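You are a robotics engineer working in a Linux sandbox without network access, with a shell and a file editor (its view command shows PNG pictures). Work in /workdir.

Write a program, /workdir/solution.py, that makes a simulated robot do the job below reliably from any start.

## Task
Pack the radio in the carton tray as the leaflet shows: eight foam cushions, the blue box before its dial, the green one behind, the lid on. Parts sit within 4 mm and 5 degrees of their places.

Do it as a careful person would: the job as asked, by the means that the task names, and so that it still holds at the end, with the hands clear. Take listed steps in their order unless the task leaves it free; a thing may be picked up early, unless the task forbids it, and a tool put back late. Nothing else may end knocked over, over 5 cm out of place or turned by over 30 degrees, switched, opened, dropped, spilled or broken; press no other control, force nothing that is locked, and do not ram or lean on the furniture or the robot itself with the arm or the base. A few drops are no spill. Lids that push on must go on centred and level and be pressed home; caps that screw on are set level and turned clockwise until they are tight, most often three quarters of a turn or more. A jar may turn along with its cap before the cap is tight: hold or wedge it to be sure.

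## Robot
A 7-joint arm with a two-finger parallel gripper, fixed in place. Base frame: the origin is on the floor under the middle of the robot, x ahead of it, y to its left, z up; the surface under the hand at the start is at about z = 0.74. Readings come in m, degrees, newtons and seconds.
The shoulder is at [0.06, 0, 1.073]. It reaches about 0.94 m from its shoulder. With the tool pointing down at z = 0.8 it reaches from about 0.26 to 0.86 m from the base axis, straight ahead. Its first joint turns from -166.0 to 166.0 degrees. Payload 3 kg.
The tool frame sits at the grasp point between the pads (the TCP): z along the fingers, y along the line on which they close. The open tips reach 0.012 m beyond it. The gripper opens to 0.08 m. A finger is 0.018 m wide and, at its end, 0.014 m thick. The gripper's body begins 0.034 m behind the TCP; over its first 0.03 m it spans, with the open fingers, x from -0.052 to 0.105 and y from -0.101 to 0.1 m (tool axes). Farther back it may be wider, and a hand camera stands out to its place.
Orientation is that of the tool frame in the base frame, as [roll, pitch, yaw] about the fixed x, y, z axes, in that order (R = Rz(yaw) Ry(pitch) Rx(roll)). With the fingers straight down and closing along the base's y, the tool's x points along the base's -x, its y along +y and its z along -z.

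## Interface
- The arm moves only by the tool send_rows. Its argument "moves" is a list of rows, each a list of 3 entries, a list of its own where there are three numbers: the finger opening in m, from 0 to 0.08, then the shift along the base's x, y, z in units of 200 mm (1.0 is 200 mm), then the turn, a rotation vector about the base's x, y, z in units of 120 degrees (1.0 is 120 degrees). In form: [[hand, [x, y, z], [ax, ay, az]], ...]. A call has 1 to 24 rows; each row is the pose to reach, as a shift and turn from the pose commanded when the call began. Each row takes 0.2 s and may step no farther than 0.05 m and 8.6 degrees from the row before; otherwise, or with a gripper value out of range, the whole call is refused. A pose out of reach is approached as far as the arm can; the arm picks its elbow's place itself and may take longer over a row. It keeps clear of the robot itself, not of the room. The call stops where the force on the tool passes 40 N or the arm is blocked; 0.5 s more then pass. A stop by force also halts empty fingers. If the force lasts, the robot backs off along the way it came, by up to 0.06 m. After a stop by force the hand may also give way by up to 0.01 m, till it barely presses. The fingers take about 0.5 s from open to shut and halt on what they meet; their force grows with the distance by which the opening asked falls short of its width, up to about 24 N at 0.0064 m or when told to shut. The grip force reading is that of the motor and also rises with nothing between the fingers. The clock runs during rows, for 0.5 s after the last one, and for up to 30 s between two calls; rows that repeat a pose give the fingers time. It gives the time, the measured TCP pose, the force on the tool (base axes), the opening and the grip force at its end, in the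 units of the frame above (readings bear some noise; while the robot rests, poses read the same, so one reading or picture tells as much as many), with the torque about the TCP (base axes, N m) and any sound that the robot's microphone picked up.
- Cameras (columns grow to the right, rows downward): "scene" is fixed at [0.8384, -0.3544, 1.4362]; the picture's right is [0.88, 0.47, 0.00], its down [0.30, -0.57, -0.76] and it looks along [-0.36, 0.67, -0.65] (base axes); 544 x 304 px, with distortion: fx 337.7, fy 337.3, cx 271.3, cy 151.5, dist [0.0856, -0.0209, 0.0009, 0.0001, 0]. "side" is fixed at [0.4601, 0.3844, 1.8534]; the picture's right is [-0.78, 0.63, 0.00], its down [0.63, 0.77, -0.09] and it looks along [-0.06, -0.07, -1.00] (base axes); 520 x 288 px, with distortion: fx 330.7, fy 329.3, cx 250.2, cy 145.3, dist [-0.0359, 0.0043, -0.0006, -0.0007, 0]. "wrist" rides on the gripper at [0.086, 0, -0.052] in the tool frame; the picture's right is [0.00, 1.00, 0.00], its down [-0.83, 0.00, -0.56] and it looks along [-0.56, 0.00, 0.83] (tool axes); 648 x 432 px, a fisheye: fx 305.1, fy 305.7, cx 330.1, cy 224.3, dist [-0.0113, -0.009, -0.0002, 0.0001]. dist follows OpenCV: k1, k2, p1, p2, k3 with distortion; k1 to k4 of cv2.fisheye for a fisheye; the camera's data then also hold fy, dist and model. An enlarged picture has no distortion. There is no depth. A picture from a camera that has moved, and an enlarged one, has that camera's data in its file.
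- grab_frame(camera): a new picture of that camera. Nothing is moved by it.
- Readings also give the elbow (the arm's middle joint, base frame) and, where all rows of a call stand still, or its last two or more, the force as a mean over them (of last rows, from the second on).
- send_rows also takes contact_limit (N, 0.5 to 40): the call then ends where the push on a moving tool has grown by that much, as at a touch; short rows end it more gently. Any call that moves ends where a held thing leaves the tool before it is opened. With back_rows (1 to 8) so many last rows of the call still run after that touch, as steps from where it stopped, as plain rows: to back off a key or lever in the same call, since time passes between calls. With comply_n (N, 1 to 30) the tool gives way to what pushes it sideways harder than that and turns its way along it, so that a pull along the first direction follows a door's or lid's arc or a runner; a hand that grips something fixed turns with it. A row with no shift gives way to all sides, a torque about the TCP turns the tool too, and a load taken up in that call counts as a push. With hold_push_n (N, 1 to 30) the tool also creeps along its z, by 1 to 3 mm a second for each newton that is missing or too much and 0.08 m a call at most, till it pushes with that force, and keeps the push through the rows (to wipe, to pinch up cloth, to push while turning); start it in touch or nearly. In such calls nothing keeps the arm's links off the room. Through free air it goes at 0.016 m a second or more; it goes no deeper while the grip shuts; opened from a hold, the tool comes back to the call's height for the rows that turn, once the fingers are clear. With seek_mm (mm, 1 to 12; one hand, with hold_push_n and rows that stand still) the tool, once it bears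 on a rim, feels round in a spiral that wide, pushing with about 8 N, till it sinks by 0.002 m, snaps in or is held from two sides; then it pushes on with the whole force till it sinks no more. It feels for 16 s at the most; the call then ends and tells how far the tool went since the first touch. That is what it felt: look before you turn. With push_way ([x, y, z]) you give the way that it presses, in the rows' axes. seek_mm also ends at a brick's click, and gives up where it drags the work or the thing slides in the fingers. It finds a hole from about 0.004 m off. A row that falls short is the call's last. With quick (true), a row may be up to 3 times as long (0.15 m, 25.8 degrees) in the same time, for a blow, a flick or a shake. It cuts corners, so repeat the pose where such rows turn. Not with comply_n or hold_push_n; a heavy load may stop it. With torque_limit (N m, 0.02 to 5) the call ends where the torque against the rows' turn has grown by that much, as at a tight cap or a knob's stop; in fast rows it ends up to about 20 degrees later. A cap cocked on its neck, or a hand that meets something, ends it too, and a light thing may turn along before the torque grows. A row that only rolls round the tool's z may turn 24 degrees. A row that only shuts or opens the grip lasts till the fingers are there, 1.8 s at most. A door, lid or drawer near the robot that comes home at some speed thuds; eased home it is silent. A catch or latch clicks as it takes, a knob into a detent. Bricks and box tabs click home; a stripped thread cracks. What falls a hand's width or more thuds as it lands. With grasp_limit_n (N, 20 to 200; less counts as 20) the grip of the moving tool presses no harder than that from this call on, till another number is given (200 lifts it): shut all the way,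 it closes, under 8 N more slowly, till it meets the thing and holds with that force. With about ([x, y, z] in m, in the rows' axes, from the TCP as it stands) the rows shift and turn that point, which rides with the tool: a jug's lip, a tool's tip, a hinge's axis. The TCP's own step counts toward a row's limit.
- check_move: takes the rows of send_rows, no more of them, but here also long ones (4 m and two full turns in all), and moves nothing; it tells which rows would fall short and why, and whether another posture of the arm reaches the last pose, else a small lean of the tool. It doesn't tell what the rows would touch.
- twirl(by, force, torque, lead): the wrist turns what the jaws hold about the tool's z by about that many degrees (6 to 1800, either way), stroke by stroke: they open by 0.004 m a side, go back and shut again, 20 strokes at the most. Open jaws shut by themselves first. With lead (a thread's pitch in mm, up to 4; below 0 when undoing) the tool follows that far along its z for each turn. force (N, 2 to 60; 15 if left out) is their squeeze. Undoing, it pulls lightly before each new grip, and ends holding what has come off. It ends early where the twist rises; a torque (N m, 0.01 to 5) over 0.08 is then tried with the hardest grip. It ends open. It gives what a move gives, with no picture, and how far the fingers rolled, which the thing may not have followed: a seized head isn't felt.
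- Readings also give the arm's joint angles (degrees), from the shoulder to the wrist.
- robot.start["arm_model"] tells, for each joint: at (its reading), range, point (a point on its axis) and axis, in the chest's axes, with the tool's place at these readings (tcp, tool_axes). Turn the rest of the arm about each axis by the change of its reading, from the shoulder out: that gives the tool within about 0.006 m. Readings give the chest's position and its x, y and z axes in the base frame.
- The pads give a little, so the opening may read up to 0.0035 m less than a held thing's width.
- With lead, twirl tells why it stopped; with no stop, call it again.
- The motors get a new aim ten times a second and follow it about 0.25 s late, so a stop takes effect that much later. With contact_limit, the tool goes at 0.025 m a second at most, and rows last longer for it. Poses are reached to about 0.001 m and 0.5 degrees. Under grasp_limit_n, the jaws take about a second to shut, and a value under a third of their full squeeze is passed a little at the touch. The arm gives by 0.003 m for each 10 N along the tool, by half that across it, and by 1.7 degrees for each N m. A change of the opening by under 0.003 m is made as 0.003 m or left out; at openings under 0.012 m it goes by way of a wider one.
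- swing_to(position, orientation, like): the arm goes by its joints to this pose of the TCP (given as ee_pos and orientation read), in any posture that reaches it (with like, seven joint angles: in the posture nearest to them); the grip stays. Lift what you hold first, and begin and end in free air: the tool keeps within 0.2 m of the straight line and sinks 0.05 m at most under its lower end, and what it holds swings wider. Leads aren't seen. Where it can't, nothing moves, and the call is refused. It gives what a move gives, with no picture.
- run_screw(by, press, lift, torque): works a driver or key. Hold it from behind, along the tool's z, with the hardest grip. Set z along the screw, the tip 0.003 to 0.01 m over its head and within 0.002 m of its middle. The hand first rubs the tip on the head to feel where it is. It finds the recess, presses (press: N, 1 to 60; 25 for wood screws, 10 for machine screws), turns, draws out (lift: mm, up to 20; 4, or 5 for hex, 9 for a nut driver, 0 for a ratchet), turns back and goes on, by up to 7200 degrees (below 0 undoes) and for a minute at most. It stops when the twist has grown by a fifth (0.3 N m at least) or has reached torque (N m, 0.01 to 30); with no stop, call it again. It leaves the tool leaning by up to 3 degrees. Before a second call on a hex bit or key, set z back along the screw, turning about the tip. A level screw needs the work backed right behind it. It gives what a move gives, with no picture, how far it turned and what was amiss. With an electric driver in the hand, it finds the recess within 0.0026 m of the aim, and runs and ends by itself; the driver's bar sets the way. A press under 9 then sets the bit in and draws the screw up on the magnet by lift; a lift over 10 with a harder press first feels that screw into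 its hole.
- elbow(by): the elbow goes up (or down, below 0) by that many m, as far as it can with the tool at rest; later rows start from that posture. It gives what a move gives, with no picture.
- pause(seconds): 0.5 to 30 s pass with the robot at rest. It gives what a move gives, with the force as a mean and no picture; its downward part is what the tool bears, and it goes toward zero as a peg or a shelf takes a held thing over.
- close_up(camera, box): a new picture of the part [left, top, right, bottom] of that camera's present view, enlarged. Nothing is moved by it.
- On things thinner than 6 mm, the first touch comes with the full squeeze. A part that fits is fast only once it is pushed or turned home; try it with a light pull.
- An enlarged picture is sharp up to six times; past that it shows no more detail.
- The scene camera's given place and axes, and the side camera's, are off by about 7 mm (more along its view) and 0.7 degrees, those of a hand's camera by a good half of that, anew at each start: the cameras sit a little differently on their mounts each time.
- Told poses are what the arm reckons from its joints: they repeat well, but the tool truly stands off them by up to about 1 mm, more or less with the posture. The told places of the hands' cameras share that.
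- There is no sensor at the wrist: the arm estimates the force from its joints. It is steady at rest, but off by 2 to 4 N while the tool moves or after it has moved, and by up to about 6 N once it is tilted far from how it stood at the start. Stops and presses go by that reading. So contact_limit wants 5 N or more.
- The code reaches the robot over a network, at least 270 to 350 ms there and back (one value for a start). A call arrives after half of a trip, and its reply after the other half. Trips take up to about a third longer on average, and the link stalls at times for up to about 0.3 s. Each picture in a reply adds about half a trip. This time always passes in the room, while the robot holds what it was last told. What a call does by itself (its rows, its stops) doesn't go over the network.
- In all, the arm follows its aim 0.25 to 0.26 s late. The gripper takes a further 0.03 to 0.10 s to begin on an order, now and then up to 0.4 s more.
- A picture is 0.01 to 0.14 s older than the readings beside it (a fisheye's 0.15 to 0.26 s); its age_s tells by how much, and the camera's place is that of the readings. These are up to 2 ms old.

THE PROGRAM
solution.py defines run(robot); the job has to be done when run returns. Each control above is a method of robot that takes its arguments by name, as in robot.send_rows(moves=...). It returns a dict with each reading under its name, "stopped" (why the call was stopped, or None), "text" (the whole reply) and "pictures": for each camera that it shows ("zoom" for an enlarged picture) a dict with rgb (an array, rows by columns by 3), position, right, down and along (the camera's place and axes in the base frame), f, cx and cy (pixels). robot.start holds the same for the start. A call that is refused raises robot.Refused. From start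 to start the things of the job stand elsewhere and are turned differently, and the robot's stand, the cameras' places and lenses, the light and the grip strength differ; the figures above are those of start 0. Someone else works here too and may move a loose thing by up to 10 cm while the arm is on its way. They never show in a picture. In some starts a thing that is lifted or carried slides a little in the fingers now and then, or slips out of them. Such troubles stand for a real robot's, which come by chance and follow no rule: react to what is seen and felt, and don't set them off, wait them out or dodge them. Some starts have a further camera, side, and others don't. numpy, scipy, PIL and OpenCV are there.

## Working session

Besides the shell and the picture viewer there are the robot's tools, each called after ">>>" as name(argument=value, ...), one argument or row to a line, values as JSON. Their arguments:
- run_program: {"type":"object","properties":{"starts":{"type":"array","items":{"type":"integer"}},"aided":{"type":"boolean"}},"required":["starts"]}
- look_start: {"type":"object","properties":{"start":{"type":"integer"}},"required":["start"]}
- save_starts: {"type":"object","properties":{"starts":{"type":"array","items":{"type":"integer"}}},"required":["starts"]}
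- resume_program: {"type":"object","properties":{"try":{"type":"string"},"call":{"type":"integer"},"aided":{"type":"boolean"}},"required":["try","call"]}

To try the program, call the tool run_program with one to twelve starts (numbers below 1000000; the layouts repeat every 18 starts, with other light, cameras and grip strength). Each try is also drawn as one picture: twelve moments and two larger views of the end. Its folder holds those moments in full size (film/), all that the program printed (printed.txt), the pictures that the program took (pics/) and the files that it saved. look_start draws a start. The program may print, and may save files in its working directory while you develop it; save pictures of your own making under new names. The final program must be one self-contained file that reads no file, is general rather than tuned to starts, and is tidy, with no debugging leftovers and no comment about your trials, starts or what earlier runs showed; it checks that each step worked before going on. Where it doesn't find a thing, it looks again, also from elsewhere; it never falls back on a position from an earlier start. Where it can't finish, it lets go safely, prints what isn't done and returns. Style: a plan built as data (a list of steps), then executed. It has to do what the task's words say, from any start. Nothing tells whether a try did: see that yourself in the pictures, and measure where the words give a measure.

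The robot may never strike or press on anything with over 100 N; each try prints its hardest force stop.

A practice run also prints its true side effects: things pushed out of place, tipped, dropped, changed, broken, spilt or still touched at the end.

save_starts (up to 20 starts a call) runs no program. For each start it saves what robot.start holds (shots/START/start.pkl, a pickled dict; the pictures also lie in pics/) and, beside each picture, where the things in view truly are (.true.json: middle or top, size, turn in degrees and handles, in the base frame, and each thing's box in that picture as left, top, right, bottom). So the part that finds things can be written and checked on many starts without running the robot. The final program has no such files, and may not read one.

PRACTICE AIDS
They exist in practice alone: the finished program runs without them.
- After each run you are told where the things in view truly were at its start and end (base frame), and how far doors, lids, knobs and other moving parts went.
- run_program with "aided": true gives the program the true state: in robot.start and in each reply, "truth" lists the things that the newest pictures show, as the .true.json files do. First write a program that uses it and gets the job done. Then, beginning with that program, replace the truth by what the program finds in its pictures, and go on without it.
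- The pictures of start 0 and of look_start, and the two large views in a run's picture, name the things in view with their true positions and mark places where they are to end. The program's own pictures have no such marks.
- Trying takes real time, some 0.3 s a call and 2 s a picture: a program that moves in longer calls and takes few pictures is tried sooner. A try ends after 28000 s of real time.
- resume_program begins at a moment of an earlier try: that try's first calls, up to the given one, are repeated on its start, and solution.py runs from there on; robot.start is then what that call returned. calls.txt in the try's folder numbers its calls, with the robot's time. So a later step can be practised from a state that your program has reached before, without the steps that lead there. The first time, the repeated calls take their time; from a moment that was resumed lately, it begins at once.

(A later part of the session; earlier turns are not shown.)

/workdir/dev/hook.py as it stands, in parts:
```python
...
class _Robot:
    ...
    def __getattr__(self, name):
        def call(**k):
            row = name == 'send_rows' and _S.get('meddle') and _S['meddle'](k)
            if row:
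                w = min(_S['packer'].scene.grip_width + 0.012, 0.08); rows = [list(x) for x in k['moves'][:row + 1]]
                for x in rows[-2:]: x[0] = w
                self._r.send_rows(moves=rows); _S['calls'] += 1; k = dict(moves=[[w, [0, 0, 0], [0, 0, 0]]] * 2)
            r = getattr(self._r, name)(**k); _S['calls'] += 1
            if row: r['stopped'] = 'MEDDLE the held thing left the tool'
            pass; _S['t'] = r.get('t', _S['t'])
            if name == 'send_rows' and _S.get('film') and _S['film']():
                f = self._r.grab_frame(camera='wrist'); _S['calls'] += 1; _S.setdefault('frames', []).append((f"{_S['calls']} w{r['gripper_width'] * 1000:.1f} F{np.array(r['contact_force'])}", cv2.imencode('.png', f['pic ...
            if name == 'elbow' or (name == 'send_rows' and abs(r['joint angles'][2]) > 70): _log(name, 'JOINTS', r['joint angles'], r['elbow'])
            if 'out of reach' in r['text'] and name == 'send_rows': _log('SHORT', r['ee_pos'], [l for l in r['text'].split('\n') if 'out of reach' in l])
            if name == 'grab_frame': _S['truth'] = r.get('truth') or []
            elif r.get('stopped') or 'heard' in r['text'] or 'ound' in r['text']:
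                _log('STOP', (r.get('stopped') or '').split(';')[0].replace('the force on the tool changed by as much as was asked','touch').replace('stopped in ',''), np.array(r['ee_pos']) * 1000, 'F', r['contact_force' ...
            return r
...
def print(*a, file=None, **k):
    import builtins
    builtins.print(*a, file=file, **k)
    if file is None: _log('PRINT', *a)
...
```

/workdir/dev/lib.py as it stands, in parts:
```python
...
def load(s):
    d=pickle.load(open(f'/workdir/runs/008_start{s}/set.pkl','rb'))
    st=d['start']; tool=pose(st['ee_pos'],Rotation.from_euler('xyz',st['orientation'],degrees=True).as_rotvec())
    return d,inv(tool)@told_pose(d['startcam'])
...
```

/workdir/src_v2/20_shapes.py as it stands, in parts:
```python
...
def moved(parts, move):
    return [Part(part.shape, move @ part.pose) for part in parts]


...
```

>>> run_program(
  starts=[1,2,3,4,5,6,8,10],
  aided=true,
)

```text
start 1: the program ran to its end; ended at 1141 s after 445 calls; force stops 0; side effects: none; picture: runs/028_start1/film.png
truly, at the start (base frame, m): shallow carton tray middle [0.516, 0.423, 0.757], turned -25.0 degrees; foam cushion cap middle [0.172, 0.629, 0.777], turned -44.0 degrees; foam cushion cap middle [0.238, 0.565, 0.777], turned 46.0 degrees; foam cushion cap middle [0.305, 0.501, 0.777], turned 136.0 degrees; foam cushion cap middle [0.374, 0.573, 0.777], turned -134.0 degrees; foam cushion cap middle [0.308, 0.637, 0.777], turned 178.0 degrees; foam cushion cap middle [0.241, 0.701, 0.777], turned -88.0 degrees; foam cushion cap middle [0.377, 0.709, 0.777], turned 4.0 degrees; foam cushion cap middle [0.443, 0.645, 0.777], turned 90.0 degrees; red table radio middle [0.623, 0.172, 0.802], turned -7.0 degrees; blue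 lead box middle [0.715, 0.074, 0.811], turned 40.0 degrees; green aerial box middle [0.743, 0.041, 0.811], turned 40.0 degrees; carton lid with a handle middle [0.802, 0.251, 0.773], turned -50.0 degrees
truly, at the end (base frame, m): shallow carton tray middle [0.516, 0.424, 0.757], turned -24.0 degrees; foam cushion cap middle [0.563, 0.354, 0.772], turned 66.0 degrees; foam cushion cap middle [0.433, 0.411, 0.772], turned -24.0 degrees; foam cushion cap middle [0.47, 0.495, 0.772], turned -114.0 degrees; foam cushion cap middle [0.6, 0.438, 0.772], turned 156.0 degrees; foam cushion cap middle [0.646, 0.385, 0.768], turned 59.0 degrees; foam cushion cap middle [0.599, 0.438, 0.842], turned 91.0 degrees; foam cushion cap middle [0.562, 0.355, 0.842], turned 85.0 degrees; foam cushion cap middle [0.433, 0.412, 0.842], turned 71.0 degrees; red table radio middle [0.516, 0.425, 0.815], turned -24.0 degrees; blue lead box middle [0.491, 0.365, 0.804], turned -23.0 degrees; green aerial box middle [0.542, 0.482, 0.804], turned -24.0 degrees; carton lid with a handle middle [0.802, 0.251, 0.773], turned -50.0 degrees; board for the radio middle [0.751, 0.195, 0.755], turned -50.0 degrees; leaflet for the packed radio middle [0.739, 0.64, 0.873], turned -45.0 degrees
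Stopped because the cushion can't be gripped where it is. Not done: high cushion 4, lid

start 2: the program ran to its end; ended at 525 s after 214 calls; force stops 0; side effects: none; picture: runs/028_start2/film.png
truly, at the start (base frame, m): shallow carton tray middle [0.655, 0.389, 0.757], turned -29.0 degrees; foam cushion cap middle [0.236, 0.566, 0.777], turned -48.0 degrees; foam cushion cap middle [0.298, 0.498, 0.777], turned 42.0 degrees; foam cushion cap middle [0.36, 0.43, 0.777], turned 132.0 degrees; foam cushion cap middle [0.434, 0.497, 0.777], turned -138.0 degrees; foam cushion cap middle [0.372, 0.565, 0.777], turned 174.0 degrees; foam cushion cap middle [0.31, 0.633, 0.777], turned -92.0 degrees; foam cushion cap middle [0.445, 0.633, 0.777], turned 0.0 degrees; foam cushion cap middle [0.507, 0.565, 0.777], turned 87.0 degrees; red table radio middle [0.693, 0.085, 0.802], turned -11.0 degrees; blue lead box middle [0.794, -0.016, 0.811], turned 43.0 degrees; green aerial box middle [0.824, -0.049, 0.811], turned 43.0 degrees; carton lid with a handle middle [0.873, 0.164, 0.773], turned -47.0 degrees
truly, at the end (base frame, m): shallow carton tray middle [0.656, 0.398, 0.757], turned -26.0 degrees; foam cushion cap middle [0.7, 0.325, 0.772], turned 64.0 degrees; foam cushion cap middle [0.573, 0.388, 0.772], turned -27.0 degrees; foam cushion cap middle [0.614, 0.47, 0.772], turned -116.0 degrees; foam cushion cap middle [0.74, 0.407, 0.772], turned 154.0 degrees; foam cushion cap middle [0.372, 0.565, 0.777], turned 170.0 degrees; foam cushion cap middle [0.31, 0.633, 0.777], turned -61.0 degrees; foam cushion cap middle [0.445, 0.633, 0.777], turned -1.0 degrees; foam cushion cap middle [0.507, 0.565, 0.777], turned 58.0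 degrees; red table radio middle [0.657, 0.398, 0.815], turned -27.0 degrees; blue lead box middle [0.794, -0.016, 0.811], turned 43.0 degrees; green aerial box middle [0.824, -0.049, 0.811], turned 43.0 degrees; carton lid with a handle middle [0.873, 0.164, 0.773], turned -47.0 degrees; board for the radio middle [0.824, 0.106, 0.755], turned -47.0 degrees
Stopped because the pack isn't to be seen. Not done: radio, find the dial, blue box, green box, high cushion 1, high cushion 2, high cushion 3, high cushion 4, lid

start 3: the program ran to its end; ended at 1373 s after 543 calls; force stops 0; side effects: none; picture: runs/028_start3/film.png
truly, at the start (base frame, m): shallow carton tray middle [0.475, 0.514, 0.757], turned -111.0 degrees; foam cushion cap middle [0.078, 0.685, 0.777], turned -50.0 degrees; foam cushion cap middle [0.138, 0.615, 0.777], turned 40.0 degrees; foam cushion cap middle [0.198, 0.545, 0.777], turned 130.0 degrees; foam cushion cap middle [0.274, 0.61, 0.777], turned -140.0 degrees; foam cushion cap middle [0.214, 0.68, 0.777], turned 172.0 degrees; foam cushion cap middle [0.154, 0.75, 0.777], turned -94.0 degrees; foam cushion cap middle [0.29, 0.745, 0.777], turned -2.0 degrees; foam cushion cap middle [0.35, 0.675, 0.777], turned 85.0 degrees; red table radio middle [0.582, 0.209, 0.802], turned 107.0 degrees; blue lead box middle [0.686, 0.113, 0.811], turned 45.0 degrees; green aerial box middle [0.717, 0.082, 0.811], turned 45.0 degrees; carton lid with a handle middle [0.757, 0.297, 0.773], turned -45.0 degrees; board for foam cushions middle [0.229, 0.693, 0.744], turned -50.0 degrees
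truly, at the end (base frame, m): shallow carton tray middle [0.475, 0.511, 0.757], turned -110.0 degrees; foam cushion cap middle [0.408, 0.46, 0.772], turned -20.0 degrees; foam cushion cap middle [0.457, 0.594, 0.772], turned -20.0 degrees; foam cushion cap middle [0.543, 0.562, 0.772], turned 160.0 degrees; foam cushion cap middle [0.494, 0.429, 0.772], turned 70.0 degrees; foam cushion cap middle [0.454, 0.735, 0.773], turned 2.0 degrees; foam cushion cap middle [0.455, 0.592, 0.842], turned -52.0 degrees; foam cushion cap middle [0.541, 0.561, 0.842], turned -58.0 degrees; foam cushion cap middle [0.492, 0.429, 0.842], turned -49.0 degrees; red table radio middle [0.474, 0.51, 0.815], turned 70.0 degrees; blue lead box middle [0.536, 0.489, 0.804], turned 70.0 degrees; green aerial box middle [0.413, 0.533, 0.804], turned 69.0 degrees; carton lid with a handle middle [0.757, 0.297, 0.773], turned -45.0 degrees; leaflet for the packed radio middle [0.673, 0.694, 0.873], turned -47.0 degrees; board for the radio middle [0.711, 0.237, 0.755], turned -45.0 degrees
Stopped because the step 'high cushion 4' keeps failing. Not done: high cushion 4, lid

start 4: the program ran to its end; ended at 1477 s after 645 calls; force stops 3, the hardest at 40 N; side effects: none; picture: runs/028_start4/film.png
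truly, at the start (base frame, m): shallow carton tray middle [0.579, 0.498, 0.757], turned -44.0 degrees; foam cushion cap middle [0.188, 0.628, 0.777], turned -41.0 degrees; foam cushion cap middle [0.257, 0.568, 0.777], turned 49.0 degrees; foam cushion cap middle [0.326, 0.507, 0.777], turned 139.0 degrees; foam cushion cap middle [0.392, 0.582, 0.777], turned -131.0 degrees; foam cushion cap middle [0.323, 0.643, 0.777], turned -179.0 degrees; foam cushion cap middle [0.254, 0.703, 0.777], turned -85.0 degrees; foam cushion cap middle [0.389, 0.718, 0.777], turned 7.0 degrees; foam cushion cap middle [0.458, 0.657, 0.777], turned 93.0 degrees; red table radio middle [0.681, 0.18, 0.802], turned 132.0 degrees; blue lead box middle [0.76, 0.109, 0.811], turned 47.0 degrees; green aerial box middle [0.792, 0.079, 0.811], turned 47.0 degrees; carton lid with a handle middle [0.859, 0.262, 0.773], turned -26.0 degrees; board for foam cushions middle [0.336, 0.658, 0.744], turned -41.0 degrees
truly, at the end (base frame, m): shallow carton tray middle [0.582, 0.499, 0.757], turned -44.0 degrees; foam cushion cap middle [0.499, 0.515, 0.772], turned -45.0 degrees; foam cushion cap middle [0.563, 0.581, 0.772], turned -134.0 degrees; foam cushion cap middle [0.601, 0.54, 0.772], turned -134.0 degrees; foam cushion cap middle [0.664, 0.482, 0.772], turned -134.0 degrees; foam cushion cap middle [0.323, 0.643, 0.777], turned 135.0 degrees; foam cushion cap middle [0.254, 0.703, 0.777], turned 105.0 degrees; foam cushion cap middle [0.389, 0.718, 0.777], turned 54.0 degrees; foam cushion cap middle [0.6, 0.416, 0.772], turned 46.0 degrees; red table radio middle [0.681, 0.175, 0.802], turned 132.0 degrees; blue lead box middle [0.76, 0.109, 0.811], turned 47.0 degrees; green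 aerial box middle [0.792, 0.079, 0.811], turned 47.0 degrees; carton lid with a handle middle [0.859, 0.262, 0.773], turned -26.0 degrees; leaflet for the packed radio middle [0.741, 0.691, 0.873], turned -45.0 degrees; board for foam cushions middle [0.336, 0.658, 0.744], turned -41.0 degrees
Stopped because the step 'radio' keeps failing. Not done: radio, find the dial, blue box, green box, high cushion 1, high cushion 2, high cushion 3, high cushion 4, lid

start 5: the program ran to its end; ended at 861 s after 385 calls; force stops 0; side effects: none; picture: runs/028_start5/film.png
truly, at the start (base frame, m): shallow carton tray middle [0.569, 0.313, 0.757], turned -24.0 degrees; foam cushion cap middle [0.176, 0.44, 0.777], turned -35.0 degrees; foam cushion cap middle [0.251, 0.387, 0.777], turned 55.0 degrees; foam cushion cap middle [0.326, 0.334, 0.777], turned 145.0 degrees; foam cushion cap middle [0.384, 0.416, 0.777], turned -125.0 degrees; foam cushion cap middle [0.308, 0.469, 0.777], turned -173.0 degrees; foam cushion cap middle [0.233, 0.522, 0.777], turned -79.0 degrees; foam cushion cap middle [0.366, 0.55, 0.777], turned 13.0 degrees; foam cushion cap middle [0.441, 0.498, 0.777], turned 99.0 degrees; red table radio middle [0.6, 0.021, 0.802], turned -45.0 degrees; blue lead box middle [0.684, -0.062, 0.811], turned 45.0 degrees; green aerial box middle [0.715, -0.093, 0.811], turned 45.0 degrees; carton lid with a handle middle [0.754, 0.122, 0.773], turned -45.0 degrees; board for the radio middle [0.708, 0.062, 0.755], turned -45.0 degrees; leaflet for the packed radio middle [0.74, 0.5, 0.873], turned -44.0 degrees; board for foam cushions middle [0.32, 0.485, 0.744], turned -35.0 degrees
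truly, at the end (base frame, m): shallow carton tray middle [0.615, 0.32, 0.757], turned -34.0 degrees; foam cushion cap middle [0.176, 0.44, 0.777], turned -35.0 degrees; foam cushion cap middle [0.251, 0.387, 0.777], turned 55.0 degrees; foam cushion cap middle [0.379, 0.417, 0.777], turned 143.0 degrees; foam cushion cap middle [0.672, 0.334, 0.772], turned 147.0 degrees; foam cushion cap middle [0.308, 0.469, 0.777], turned -171.0 degrees; foam cushion cap middle [0.233, 0.522, 0.777], turned -79.0 degrees; foam cushion cap middle [0.366, 0.551, 0.777], turned 11.0 degrees; foam cushion cap middle [0.441, 0.498, 0.777], turned 99.0 degrees; red table radio middle [0.6, 0.021, 0.802], turned -45.0 degrees; blue lead box middle [0.684, -0.062, 0.811], turned 45.0 degrees; green aerial box middle [0.715, -0.093, 0.811], turned 45.0 degrees; carton lid with a handle middle [0.754, 0.122, 0.773], turned -45.0 degrees; leaflet for the packed radio middle [0.74, 0.5, 0.873], turned -44.0 degrees; board for the radio middle [0.708, 0.062, 0.755], turned -45.0 degrees
Stopped because the step 'low cushion 1' keeps failing. Not done: low cushion 1, low cushion 2, low cushion 3, low cushion 4, radio, find the dial, blue box, green box, high cushion 1, high cushion 2, high cushion 3, high cushion 4, lid

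start 6: the program ran to its end; ended at 2194 s after 830 calls; force stops 1, the hardest at 40 N; side effects: none; picture: runs/028_start6/film.png
truly, at the start (base frame, m): shallow carton tray middle [0.46, 0.366, 0.757], turned -88.0 degrees; foam cushion cap middle [0.093, 0.628, 0.777], turned -49.0 degrees; foam cushion cap middle [0.153, 0.559, 0.777], turned 41.0 degrees; foam cushion cap middle [0.213, 0.49, 0.777], turned 131.0 degrees; foam cushion cap middle [0.289, 0.555, 0.777], turned -139.0 degrees; foam cushion cap middle [0.228, 0.625, 0.777], turned 173.0 degrees; foam cushion cap middle [0.168, 0.694, 0.777], turned -93.0 degrees; foam cushion cap middle [0.304, 0.69, 0.777], turned -1.0 degrees; foam cushion cap middle [0.364, 0.621, 0.777], turned 85.0 degrees; red table radio middle [0.59, 0.133, 0.802], turned -61.0 degrees; blue lead box middle [0.677, 0.034, 0.811], turned 39.0 degrees; green aerial box middle [0.704, 0.0, 0.811], turned 39.0 degrees; carton lid with a handle middle [0.766, 0.21, 0.773], turned -51.0 degrees; board for foam cushions middle [0.243, 0.638, 0.744], turned -49.0 degrees
truly, at the end (base frame, m): shallow carton tray middle [0.461, 0.363, 0.757], turned -88.0 degrees; foam cushion cap middle [0.418, 0.29, 0.772], turned 2.0 degrees; foam cushion cap middle [0.412, 0.432, 0.772], turned -88.0 degrees; foam cushion cap middle [0.504, 0.435, 0.772], turned -178.0 degrees; foam cushion cap middle [0.509, 0.294, 0.772], turned 92.0 degrees; foam cushion cap middle [0.419, 0.291, 0.842], turned 2.0 degrees; foam cushion cap middle [0.168, 0.694, 0.777], turned -110.0 degrees; foam cushion cap middle [0.588, 0.135, 0.777], turned 180.0 degrees; foam cushion cap middle [0.414, 0.433, 0.842], turned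 8.0 degrees; red table radio middle [0.462, 0.364, 0.815], turned -88.0 degrees; blue lead box middle [0.397, 0.36, 0.804], turned 93.0 degrees; green aerial box middle [0.526, 0.366, 0.804], turned 93.0 degrees; carton lid with a handle middle [0.766, 0.21, 0.773], turned -51.0 degrees; board for foam cushions middle [0.243, 0.638, 0.744], turned -49.0 degrees
Stopped because the step 'high cushion 2' keeps failing. Not done: high cushion 2, high cushion 3, high cushion 4, lid

start 8: the program ran to its end; ended at 1868 s after 757 calls; force stops 3, the hardest at 40 N; side effects: none; picture: runs/028_start8/film.png
truly, at the start (base frame, m): shallow carton tray middle [0.523, 0.368, 0.757], turned 124.0 degrees; foam cushion cap middle [0.054, 0.572, 0.777], turned -41.0 degrees; foam cushion cap middle [0.123, 0.511, 0.777], turned 49.0 degrees; foam cushion cap middle [0.192, 0.451, 0.777], turned 139.0 degrees; foam cushion cap middle [0.258, 0.526, 0.777], turned -131.0 degrees; foam cushion cap middle [0.189, 0.587, 0.777], turned -179.0 degrees; foam cushion cap middle [0.119, 0.647, 0.777], turned -85.0 degrees; foam cushion cap middle [0.254, 0.662, 0.777], turned 7.0 degrees; foam cushion cap middle [0.324, 0.601, 0.777], turned 93.0 degrees; red table radio middle [0.566, 0.09, 0.802], turned -50.0 degrees; blue lead box middle [0.642, 0.0, 0.811], turned 40.0 degrees; green aerial box middle [0.671, -0.034, 0.811], turned 40.0 degrees; carton lid with a handle middle [0.729, 0.177, 0.773], turned -50.0 degrees; board for foam cushions middle [0.202, 0.602, 0.744], turned -41.0 degrees
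truly, at the end (base frame, m): shallow carton tray middle [0.565, 0.384, 0.757], turned 131.0 degrees; foam cushion cap middle [0.484, 0.408, 0.772], turned -49.0 degrees; foam cushion cap middle [0.553, 0.468, 0.772], turned -139.0 degrees; foam cushion cap middle [0.646, 0.36, 0.772], turned 131.0 degrees; foam cushion cap middle [0.552, 0.395, 0.772], turned 171.0 degrees; foam cushion cap middle [0.189, 0.587, 0.777], turned 145.0 degrees; foam cushion cap middle [0.119, 0.647, 0.777], turned -178.0 degrees; foam cushion cap middle [0.254, 0.662, 0.777], turned 58.0 degrees; foam cushion cap middle [0.577, 0.301, 0.772], turned 41.0 degrees; red table radio middle [0.566, 0.084, 0.802], turned -50.0 degrees; blue lead box middle [0.642, 0.0, 0.811], turned 40.0 degrees; green aerial box middle [0.671, -0.034, 0.811], turned 40.0 degrees; carton lid with a handle middle [0.729, 0.177, 0.773], turned -50.0 degrees; leaflet for the packed radio middle [0.623, 0.6, 0.873], turned -46.0 degrees; board for the radio middle [0.678, 0.121, 0.755], turned -50.0 degrees; board for foam cushions middle [0.202, 0.602, 0.744], turned -41.0 degrees
Stopped because the step 'radio' keeps failing. Not done: radio, find the dial, blue box, green box, high cushion 1, high cushion 2, high cushion 3, high cushion 4, lid

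start 10: the program ran to its end; ended at 798 s after 348 calls; force stops 0; side effects: none; picture: runs/028_start10/film.png
truly, at the start (base frame, m): shallow carton tray middle [0.6, 0.341, 0.757], turned 85.0 degrees; foam cushion cap middle [0.239, 0.523, 0.777], turned -49.0 degrees; foam cushion cap middle [0.3, 0.454, 0.777], turned 41.0 degrees; foam cushion cap middle [0.36, 0.385, 0.777], turned 131.0 degrees; foam cushion cap middle [0.435, 0.45, 0.777], turned -139.0 degrees; foam cushion cap middle [0.375, 0.52, 0.777], turned 173.0 degrees; foam cushion cap middle [0.315, 0.589, 0.777], turned -93.0 degrees; foam cushion cap middle [0.45, 0.585, 0.777], turned -1.0 degrees; foam cushion cap middle [0.511, 0.516, 0.777], turned 85.0 degrees; red table radio middle [0.677, 0.095, 0.802], turned -124.0 degrees; blue lead box middle [0.792, 0.007, 0.811], turned 45.0 degrees; green aerial box middle [0.823, -0.024, 0.811], turned 45.0 degrees; carton lid with a handle middle [0.863, 0.191, 0.773], turned -45.0 degrees; board for foam cushions middle [0.39, 0.533, 0.744], turned -49.0 degrees
truly, at the end (base frame, m): shallow carton tray middle [0.598, 0.338, 0.757], turned 86.0 degrees; foam cushion cap middle [0.547, 0.27, 0.772], turned -4.0 degrees; foam cushion cap middle [0.557, 0.412, 0.772], turned -94.0 degrees; foam cushion cap middle [0.648, 0.406, 0.772], turned 176.0 degrees; foam cushion cap middle [0.639, 0.264, 0.772], turned 86.0 degrees; foam cushion cap middle [0.548, 0.271, 0.842], turned 43.0 degrees; foam cushion cap middle [0.647, 0.404, 0.842], turned -141.0 degrees; foam cushion cap middle [0.638, 0.263, 0.842], turned 122.0 degrees; foam cushion cap middle [0.556, 0.411, 0.842], turned -39.0 degrees; red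 table radio middle [0.597, 0.337, 0.815], turned -94.0 degrees; blue lead box middle [0.533, 0.342, 0.804], turned 86.0 degrees; green aerial box middle [0.661, 0.332, 0.804], turned 86.0 degrees; carton lid with a handle middle [0.598, 0.336, 0.872], turned 86.0 degrees; board for the radio middle [0.817, 0.131, 0.755], turned -45.0 degrees; leaflet for the packed radio middle [0.762, 0.593, 0.873], turned -46.0 degrees
```

```bash
cd /workdir; cat > dev/ev.sh <<'E'
#!/bin/bash
# ev.sh RUN from nlines width : compact event list
grep -vE "JOINTS|  err|see_held|fingers|is_seated|see_group|pick |adopt|lower True|CHOOSE.*head|touch" runs/$1/log.txt | sed -n "/$2/,\$p" | sed -E 's/^\[([0-9]+) [0-9]+s\] +/\1 /; s/moved.*vs/vs/; s/the held thing left the tool//; s/ +/ /g; s/ F \[.*//' | awk '{k=$0; sub(/^[0-9]+ (v[0-9+]+ )?/,"",k); k=substr(k,1,12); if(k!=p||k!~/inspect/)print; p=k}' | cut -c1-${4:-150} | head -${3:-30}
E
chmod +x dev/ev.sh; for s in 1 2; do echo == $s; dev/ev.sh 028_start$s MEDDLE 60 170 | grep -vE "inspect.*tilt 0.[0-9]/(0|90)$" | tail -28; done; grep SCORE runs/028_start10/log.txt
```

```text
== 1
170 STEP 8 find the dial
172 v55 find_dial trayx6 0.80/367 vs [-0.3 -1.5 -0.2] yaw 0.0 tilt 0.2/0
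172 STEP 9 blue box
183 discover 7 [('green', [747, 43, 810], 0), ('blue', [715, 74, 811], 0)] missing {}
183 NEAR [736. 93. 787.] [('blue l', [715, 74, 811], 0), ('green ', [743, 41, 811], 0)]
187 STEP 10 blue box
212 STEP 11 green box
237 STEP 12 high cushion 1
264 STEP 13 high cushion 2
282 STOP row 5: [558.7 353.3 869.7]
291 discover 3 [('high', [241, 704, 775], 0), ('high', [376, 709, 783], 0)] missing {'cushion': 1}
304 discover 3 [('high', [241, 704, 775], 0), ('high', [376, 709, 783], 0)] missing {'cushion': 1}
321 discover 3 [('high', [241, 704, 775], 0), ('high', [376, 709, 783], 0)] missing {'cushion': 1}
332 discover 3 [('high', [241, 704, 775], 0), ('high', [376, 709, 783], 0)] missing {'cushion': 1}
332 NEAR [560. 353. 843.] [('shallo', [516, 423, 757], 0), ('foam c', [562, 353, 772], 0), ('foam c', [600, 437, 772], 0), ('foam c', [561, 353, 842], 90), ('red ta', [51
339 STEP 14 high cushion 2
354 lower False [-0.1 -0.7 45.3][-0.1 -0.1 -0. ] [0.6 0. 5.1]
359 lower False [-0. 1.3 45.2][ 0.3 0.4 -0.1] [-0.2 0.4 2.4]
359 SETDOWN [621.6 172.9 750. ] lean 1 head -85
369 STEP 15 high cushion 2
395 STEP 16 high cushion 3
422 STEP 17 high cushion 4
435 discover 2 [('lid', [802, 251, 764], 0), ('high', [645, 384, 769], 2)] missing {}
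439 CHOOSE high (-70.1, 45.1, 52, 270) None
439 DRAGGED from high [645.3 384. 768.2] tilt 0
439 PRINT Stopped because the cushion can't be gripped where it is. Not done: high cushion 4, lid
440 SCORE low 1.3/0,0.7/0,0.4/0,1.0/0,69.9/7 high 1.0,1.9,1.3 radio 1.0/0 blue 1.5/1 green 1.5/0 lid 348.6/26
440 END real 1678 cpu 354
== 2
136 STOP MEDDLE [653.8 388.3 913. ]
144 discover 7 [('blue', [796, -12, 804], 0), ('green', [826, -44, 804], 0)] missing {'radio': 1}
157 discover 7 [('blue', [796, -12, 804], 0), ('green', [826, -44, 804], 0)] missing {'radio': 1}
174 discover 7 [('blue', [796, -12, 804], 0), ('green', [826, -44, 804], 0)] missing {'radio': 1}
185 discover 7 [('blue', [796, -12, 804], 0), ('green', [826, -44, 804], 0)] missing {'radio': 1}
185 NEAR [654. 388. 852.] [('shallo', [656, 398, 757], 0), ('foam c', [700, 325, 772], 0), ('foam c', [573, 388, 772], 0), ('foam c', [614, 470, 772], 0), ('foam c', [740
196 FINDPACK [871.7 160.5 756.8]
204 FINDPACK [825.3 117.4 756.8]
208 PRINT Stopped because the pack isn't to be seen. Not done: radio, find the dial, blue box, green box, high cushion 1, high cushion 2, high cushion 3, high cushion 4, 
209 SCORE low 0.7/0,1.0/1,1.7/0,1.3/0,258.3/16,343.3/35,233.3/25,141.6/6 radio 1.0/1 blue 392.7/21 green 435.5/21 lid 334.1/21
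209 END real 885 cpu 165
[346 797s] SCORE low 0.5/0,0.3/0,1.0/0,0.3/0 high 1.0,2.5,1.3,1.5 radio 1.4/0 blue  0.6/0 green 2.4/0 lid 2.0/0
```

```bash
cd /workdir && for s in 3 5 6; do echo == $s; dev/ev.sh 028_start$s MEDDLE 200 130 | grep -vE "inspect.* 0\.[6-9].*tilt 0.[0-9]/(0|90)$|discover.*missing \{\}" | sed -E 's/discover .*missing/missing/' | awk 'NR<=34' ; done
```

```text
== 3
48 STOP MEDDLE [292.9 615. 870.8]
56 NEAR [272. 610. 849.] [('foam c', [198, 545, 777], 0), ('foam c', [273, 608, 777], 0), ('foam c', [214, 680, 777], 90), ('foam 
60 STEP 3 low cushion 1
83 STEP 4 low cushion 2
105 STEP 5 low cushion 3
117 STOP MEDDLE [417.9 624.5 870.4]
125 NEAR [409. 605. 848.] [('shallo', [477, 515, 757], 0), ('foam c', [360, 588, 768], 90), ('foam c', [350, 675, 777], 90)]
129 STEP 6 low cushion 3
151 STEP 7 low cushion 4
164 STOP MEDDLE [373.4 511.2 870.7]
172 NEAR [387. 495. 848.] [('shallo', [477, 515, 757], 0), ('foam c', [355, 533, 768], 0), ('foam c', [459, 598, 772], 90), ('foam
177 STEP 8 low cushion 4
198 STEP 9 radio
219 STEP 10 find the dial
222 v71 find_dial trayx6 0.84/367 vs [-1.8 0.3 -0.6] yaw -0.5 tilt 0.1/0
222 STEP 11 blue box
246 STEP 12 green box
251 v79+80 inspect greenedgex1 0.15/298 vs [ 20.5 8.6 -18.3] yaw -11.2 tilt 1.2/0
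258 NEAR [733. 100. 783.] [('green ', [717, 82, 811], 0)]
262 STEP 13 green box
276 STOP MEDDLE [413.8 534.2 968.4]
284 NEAR [414. 534. 920.] [('shallo', [476, 511, 757], 0), ('foam c', [408, 461, 772], 0), ('foam c', [457, 594, 772], 90), ('red 
288 STEP 14 green box
296 STEP 15 high cushion 1
323 STEP 16 high cushion 2
348 STEP 17 high cushion 3
360 STOP MEDDLE [448.2 595.2 914.1]
368 NEAR [449. 597. 888.] [('shallo', [476, 511, 757], 0), ('foam c', [457, 594, 772], 90), ('foam c', [543, 562, 772], 0), ('foam
372 STEP 18 high cushion 3
398 STEP 19 high cushion 4
402 v124+125 inspect lowx1 0.75/318 vs [-0.6 0.4 0.6] yaw -0.3 tilt 15.4/74
402 CHOOSE low (-70.1, 45.1, 52, 270) None
402 DRAGGED from low [448.4 734.4 774.6] tilt 15
406 DRAGGED to [429.7 699. 774.6] lean 15
== 5
49 STOP MEDDLE [647.2 348.8 831.1]
57 missing {'cushion': 1}
70 missing {'cushion': 1}
87 missing {'cushion': 1}
98 missing {'cushion': 1}
98 NEAR [649. 327. 809.] [('shallo', [569, 313, 757], 0), ('foam c', [648, 325, 772], 0)]
104 STEP 3 low cushion 1
117 lower False [ 0.4 -0. 38.3][ 0. 0.7 -0. ] [-0.5 0.7 0.8]
120 lower False [ 0.1 0.4 38.6][-0.1 0.8 1. ] [0.8 0.7 1.1]
120 SETDOWN [375.7 416.7 750. ] lean 2 head -26
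134 FINDPACK [611.8 310.3 756.8]
138 STEP 4 low cushion 1
153 lower False [-0.2 -0. 39.1][-0. 0.1 -0.1] [ 0.4 -1.4 6. ]
158 lower False [ 0. -0. 37.3][ 0.1 0.3 -0. ] [ 0.1 -0.7 3.8]
158 SETDOWN [375.7 416.7 750. ] lean 3 head -41
168 STEP 5 low cushion 1
183 lower False [ 0.4 -0.2 38.4][-0.2 -0.1 -0.1] [-0.3 -2.2 8. ]
188 lower False [ 0.6 -0.4 37.5][0. 0.2 0.2] [0.6 0.2 2. ]
188 SETDOWN [375.7 416.7 750. ] lean 5 head -41
198 STEP 6 low cushion 1
213 lower False [-0.6 -0.5 39.5][-0.1 0.1 -0.3] [-1.4 -2.3 8.5]
218 lower False [ 0.2 0.7 37.1][ 0.3 -0.2 0.4] [-1.2 -0.5 2.6]
218 SETDOWN [375.7 416.7 750. ] lean 1 head -41
228 STEP 7 low cushion 1
243 lower False [-0.3 0.1 39.5][-0. -0.1 -0. ] [-0.7 -1.4 8.6]
248 lower False [-0.7 -0.5 37.5][0.2 0.3 0.2] [ 1.1 -0.4 4.2]
248 SETDOWN [375.7 416.7 750. ] lean 3 head -40
259 STEP 8 low cushion 1
274 lower False [-0.1 -0. 38.4][ 0.1 -0.1 -0.1] [1.7 0. 3.9]
279 lower False [-0.3 -0.4 36. ][-0.1 0. -0.1] [1.2 0.5 3.9]
279 SETDOWN [375.7 416.7 750. ] lean 5 head -40
289 STEP 9 low cushion 1
304 lower False [ 0.1 -0.1 38.7][ 0.1 -0.1 -0. ] [ 0.4 -0.7 3.6]
309 lower False [-0.2 -0.2 37.4][-0.4 0.1 0.1] [1.7 0.4 3.7]
== 6
70 STOP MEDDLE [523.8 423.1 841.1]
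78 missing {'cushion': 1}
91 missing {'cushion': 1}
108 NEAR [505. 433. 819.] [('shallo', [461, 363, 757], 0), ('foam c', [428, 395, 772], 90)]
113 STEP 4 low cushion 2
118 CHOOSE high (71, -46, 3.7, 90) None
118 TRANSFER high [428. 395. 772.] -> low lean 30 head -34
124 SETDOWN [211.9 487.3 750. ] lean 60 head 102
125 SHORT [0.3123, 0.4414, 0.8463] ["out of reach, approached as far as the arm can: row 15 (row 15: the arm would meet the robot'
127 SHORT [0.3124, 0.4414, 0.8463] ["out of reach, approached as far as the arm can: row 1 (row 1: the arm would meet the robot's 
128 SHORT [0.3124, 0.4414, 0.8463] ["out of reach, approached as far as the arm can: row 1 (row 1: the arm would meet the robot's 
138 STEP 5 low cushion 2
144 v51+52 inspect highx1 0.05/300 vs [ -9.5 -24.6 50.7] yaw 31.0 tilt 71.3/0
152 NEAR [319. 461. 827.] [('foam c', [320, 479, 768], 0)]
156 STEP 6 low cushion 2
180 STEP 7 low cushion 3
203 STEP 8 low cushion 4
225 STEP 9 radio
248 STEP 10 find the dial
251 SHORT [0.3562, 0.3556, 1.0027] ["out of reach, approached as far as the arm can: row 1 (row 1: the arm would meet the robot's 
254 v82 find_dial trayx6 0.80/357 vs [ 0.4 -0.1 -0.7] yaw 0.2 tilt 0.1/0
254 STEP 11 blue box
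280 STEP 12 green box
293 STOP MEDDLE [525.8 365. 974.8]
301 NEAR [525. 365. 925.] [('shallo', [460, 363, 757], 0), ('foam c', [503, 435, 772], 0), ('foam c', [509, 294, 772], 0), ('red t
305 STEP 13 green box
309 CHOOSE greenedge (0, 64.5, -18, 180) None
309 TRANSFER greenedge [551. 446. 778.] -> green lean 30 head -4
315 SETDOWN [586.5 135.4 750. ] lean 60 head -30
328 STEP 14 green box
357 STEP 15 high cushion 1
358 SHORT [0.4336, 0.4992, 0.9367] ['out of reach, approached as far as the arm can: row 9 (row 9: joint 1 at its end (1 is at the
359 SHORT [0.4333, 0.4992, 0.9367] ['out of reach, approached as far as the arm can: row 3 (row 3: joint 1 at its end (1 is at the
360 SHORT [0.4343, 0.4993, 0.9367] ['out of reach, approached as far as the arm can: row 3 (row 3: joint 1 at its end (1 is at the
```

```bash
cd /workdir && grep -E "JOINTS|SHORT|TRANSFER|SETDOWN" runs/028_start6/log.txt | cut -c1-210 | awk 'NR<=34' | sed -E 's/out of reach, approached as far as the arm can//; s/send_rows //' ; for s in 4 8; do echo == $s; dev/ev.sh 028_start$s MEDDLE 200 130 | grep -vE "inspect.* 0\.[6-9].*tilt 0.[0-9]/(0|90)$|discover.*missing \{\}" | sed -E 's/discover .*missing/missing/' | awk 'NR<=16' ; done
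```

```text
[118 352s] TRANSFER high [428. 395. 772.] -> low lean 30 head -34
[124 364s] SETDOWN [211.9 487.3 750. ] lean 60 head 102
[125 368s] SHORT [0.3123, 0.4414, 0.8463] [": row 15 (row 15: the arm would meet the robot's body; short by 0.005 m and 3.0 degrees)"]
[127 370s] SHORT [0.3124, 0.4414, 0.8463] [": row 1 (row 1: the arm would meet the robot's body; short by 0.009 m and 7.0 degrees)"]
[128 371s] SHORT [0.3124, 0.4414, 0.8463] [": row 1 (row 1: the arm would meet the robot's body; short by 0.01 m and 7.0 degrees)"]
[131 376s] elbow JOINTS [137.1, 32.5, -66.1, 134.9, 155.6, 8.3, -208.6] [-0.0329, 0.1902, 1.3218]
[132 381s] JOINTS [139.5, 27.7, -101.1, 145.4, 48.0, 40.0, -45.6] [0.0111, 0.148, 1.3599]
[133 383s] elbow JOINTS [150.2, 15.8, -111.8, 147.3, 31.2, 32.5, -34.0] [0.0489, 0.095, 1.385]
[134 384s] JOINTS [150.2, 15.8, -111.8, 147.3, 31.2, 32.5, -34.1] [0.0489, 0.095, 1.385]
[136 389s] JOINTS [143.5, -26.9, -112.1, 121.9, -19.9, 51.9, -94.3] [0.2431, -0.0401, 1.341]
[137 390s] elbow JOINTS [156.5, -17.9, -126.5, 122.3, -6.5, 50.0, -103.6] [0.2182, 0.0029, 1.3591]
[142 402s] JOINTS [148.0, -23.4, -92.3, 135.2, -22.0, 41.4, -49.0] [0.213, 0.0021, 1.3619]
[143 404s] elbow JOINTS [154.1, -5.5, -98.4, 136.0, 5.6, 38.9, -68.7] [0.134, 0.055, 1.3859]
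[150 419s] JOINTS [133.8, -31.2, -75.0, 129.6, -33.9, 63.9, -42.9] [0.2181, -0.05, 1.354]
[151 420s] elbow JOINTS [114.6, -14.0, -60.0, 131.2, -14.5, 56.9, -57.2] [0.1402, -0.0029, 1.3901]
[159 446s] JOINTS [139.0, 31.0, -70.9, 133.6, 35.2, 36.1, 37.1] [-0.029, 0.1808, 1.3301]
[160 448s] elbow JOINTS [116.0, 14.6, -49.1, 135.5, 3.9, 30.2, 58.9] [0.0579, 0.1461, 1.3649]
[192 515s] elbow JOINTS [72.1, 24.0, -21.2, 119.9, 13.6, 38.4, 40.0] [0.1499, 0.1799, 1.3299]
[229 598s] JOINTS [79.8, -26.9, -74.8, 133.5, -21.4, 52.2, -54.9] [0.1162, -0.1359, 1.3649]
[230 599s] elbow JOINTS [63.2, -13.4, -60.1, 134.2, -3.0, 49.3, -68.5] [0.1091, -0.0619, 1.3897]
[246 630s] JOINTS [140.9, -34.2, -103.4, 121.5, -29.0, 55.4, -83.8] [0.261, -0.0599, 1.323]
[247 632s] elbow JOINTS [153.7, -18.7, -119.1, 122.8, -8.6, 50.4, -97.9] [0.2169, 0.0031, 1.3591]
[249 638s] JOINTS [162.7, 30.8, -111.6, 142.9, 31.8, 47.3, 12.3] [-0.047, 0.113, 1.36]
[250 640s] elbow JOINTS [162.7, 30.7, -111.6, 142.9, 31.8, 47.3, 12.1] [-0.0462, 0.1131, 1.36]
[251 641s] JOINTS [162.7, 31.1, -111.5, 142.9, 32.0, 47.6, 13.0] [-0.048, 0.114, 1.359]
[251 641s] SHORT [0.3562, 0.3556, 1.0027] [": row 1 (row 1: the arm would meet the robot's body; short by 0.008 m and 6.0 degrees)"]
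[255 654s] JOINTS [84.4, 33.0, -77.2, 117.5, 37.4, 56.3, -64.0] [0.158, 0.179, 1.3279]
[256 656s] elbow JOINTS [33.2, 9.7, -19.8, 119.7, 1.6, 47.6, -40.4] [0.184, 0.0481, 1.3709]
[309 778s] TRANSFER greenedge [551. 446. 778.] -> green lean 30 head -4
[315 791s] SETDOWN [586.5 135.4 750. ] lean 60 head -30
[316 797s] JOINTS [97.8, 39.4, -77.5, 145.0, 146.5, 44.1, -127.4] [0.1109, 0.2229, 1.3061]
[317 800s] elbow JOINTS [53.5, 10.5, -37.5, 140.4, 153.0, 28.0, -161.2] [0.1728, 0.068, 1.3722]
[324 813s] JOINTS [141.8, 50.3, -101.1, 143.8, 65.1, 57.8, -49.2] [-0.073, 0.2079, 1.2869]
[325 815s] elbow JOINTS [160.3, 19.9, -116.1, 147.6, 32.7, 35.4, -28.3] [0.0161, 0.095, 1.3822]
== 4
47 STOP MEDDLE [544.3 538.6 871.4]
55 NEAR [525. 548. 849.] [('shallo', [579, 498, 757], 0), ('foam c', [474, 590, 774], 77)]
59 STEP 3 low cushion 1
63 v25+26 inspect lowx1 0.75/399 vs [ 1.6 -1.5 -0.1] yaw -0.1 tilt 13.5/77
80 STEP 4 low cushion 2
92 STOP MEDDLE [585.7 584.2 831.7]
101 missing {'cushion': 1}
114 missing {'cushion': 1}
131 missing {'cushion': 1}
142 missing {'cushion': 1}
142 NEAR [565. 577. 809.] [('shallo', [580, 499, 757], 0), ('foam c', [566, 577, 772], 0)]
148 STEP 5 low cushion 2
162 STOP row 9: the force on the tool passed its limit at 40 N (the readings are from after the stop) [539.8 587.7 845.5]
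164 STOP row 2: the force on the tool passed its limit at 40 N (the readings are from after the stop) [539.5 586.9 842.2]
165 lower False [-3.1 -0.5 43.5][0.8 1. 0.6] [-4.2 -2.9 18. ]
170 lower False [-0. -1.3 36.7][-0. 0.2 -0. ] [-1. 0.3 5.8]
== 8
51 STOP MEDDLE [599.8 311.5 831.6]
59 missing {'cushion': 1}
72 missing {'cushion': 1}
89 missing {'cushion': 1}
100 missing {'cushion': 1}
100 NEAR [598. 332. 809.] [('shallo', [523, 368, 757], 0), ('foam c', [597, 333, 772], 0)]
105 STEP 3 low cushion 1
123 lower False [-0.1 0.4 38.7][-0.1 -0. -0.2] [ 0.1 0.7 -0.4]
128 lower False [-0.6 1.2 39. ][0.3 0. 0.2] [ 0.5 0.3 -0.7]
128 SETDOWN [264.1 521.6 750. ] lean 2 head -78
139 STEP 4 low cushion 1
151 STOP row 19: the force on the tool passed its limit at 40 N (the readings are from after the stop) [661.5 301.2 843.2]
155 lower False [ 0.4 0.3 37.6][-0.3 -0.1 -0.1] [-1.2 -0.5 5.9]
158 STOP row 2: the force on the tool passed its limit at 40 N (the readings are from after the stop) [658.3 302.2 825.2]
159 lower False [-0. -1.2 41.6][2.6 0.1 0.8] [ 1.7 -1.3 11.2]
159 SETDOWN [264.1 521.6 750. ] lean 5 head -79
```

```bash
cd /workdir && sed -n '/DRAGGED from/,$p' runs/028_start3/log.txt | grep -E "DRAG|STOP|inspect|NEAR" | cut -c1-150 | head -14; python - <<'E'
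import pickle
d=pickle.load(open('/workdir/shots/0/start.pkl','rb'))
import pprint; print(d['arm_model'])
E
```

```text
[402 986s] DRAGGED from low [448.4 734.4 774.6] tilt 15
[404 994s] STOP row 1: touch [428.  718.2 822.2] F [-3.4, 0.0, 0.8] w 0.0
[406 998s] DRAGGED to [429.7 699.  774.6] lean 15
[414 1019s]   v128+129 inspect lowx1 0.22/315 moved [ 20.1 -14.1   3.6][-0.7  0.7  2.1] vs [ -2.3 -17.8   0.5] yaw -0.2 tilt 14.7/75
[421 1034s] NEAR [430. 699. 775.] [('foam c', [457, 594, 772], 90), ('foam c', [449, 735, 774], 75), ('foam c', [455, 592, 842], 90)]
[429 1064s]   v135+136 inspect lowx1 0.75/318 moved [-0.2  0.8  1.1][ 0.7  0.3 -0.2] vs [-0.4 -0.3  0.5] yaw 0.2 tilt 14.9/75
[429 1064s] DRAGGED from low [448.6 734.7 774.5] tilt 15
[431 1071s] STOP row 2: touch [429.6 718.8 821.2] F [-0.4, -0.8, -0.5] w 0.0
[433 1076s] DRAGGED to [429.9 699.3 774.5] lean 15
[442 1098s]   v139+140 inspect lowx1 0.21/314 moved [ 20.5 -18.1   3.8][-2.   1.2  2.3] vs [ -2.5 -18.5   0.8] yaw -1.4 tilt 12.9/77
[449 1113s] NEAR [430. 699. 774.] [('foam c', [457, 594, 772], 90), ('foam c', [452, 737, 773], 77), ('foam c', [455, 592, 842], 90)]
[457 1144s]   v146+147 inspect lowx1 0.75/317 moved [-0.2  1.   1.1][ 0.7  0.4 -0.1] vs [-1.5 -0.2  0.7] yaw -0.5 tilt 12.7/77
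[457 1144s] DRAGGED from low [450.5 736.8 773.7] tilt 13
[459 1151s] STOP row 2: touch [431.9 718.5 820.4] F [-1.2, -0.8, 1.8] w 0.0
{'at': [47.7, -7.42, 0.03, 130.16, -0.02, 57.35, 47.7], 'range': [[-164.0, 164.0], [-99.0, 99.0], [-164.0, 164.0], [6.0, 174.0], [-164.0, 164.0], [-33.0, 179.0], [-209.0, 119.0]], 'point': [[0.06, 0.0, 0.0], [0.06, 0.0, 0.0], [0.0325, -0.0302, 0.3134], [0.0876, 0.0303, 0.324], [0.3348, 0.3024, 0.1858], [0.3348, 0.3024, 0.1858], [0.3939, 0.3674, 0.0786]], 'axis': [[0.0, 0.0, 1.0], [-0.7397, 0.673, 0.0], [-0.0869, -0.0956, 0.9916], [-0.74, 0.6726, -0.0001], [0.5658, 0.6224, -0.5408], [-0.7401, 0.6725, -0.0003], [-0.0008, -0.0014, -1.0]], 'slides': [False, False, False, False, False, False, False], 'tcp': [0.3938, 0.3672, -0.0214], 'tool_axes': [[-1.0, -0.0006, 0.0008], [-0.0006, 1.0, -0.0014], [-0.0008, -0.0014, -1.0]]}
```

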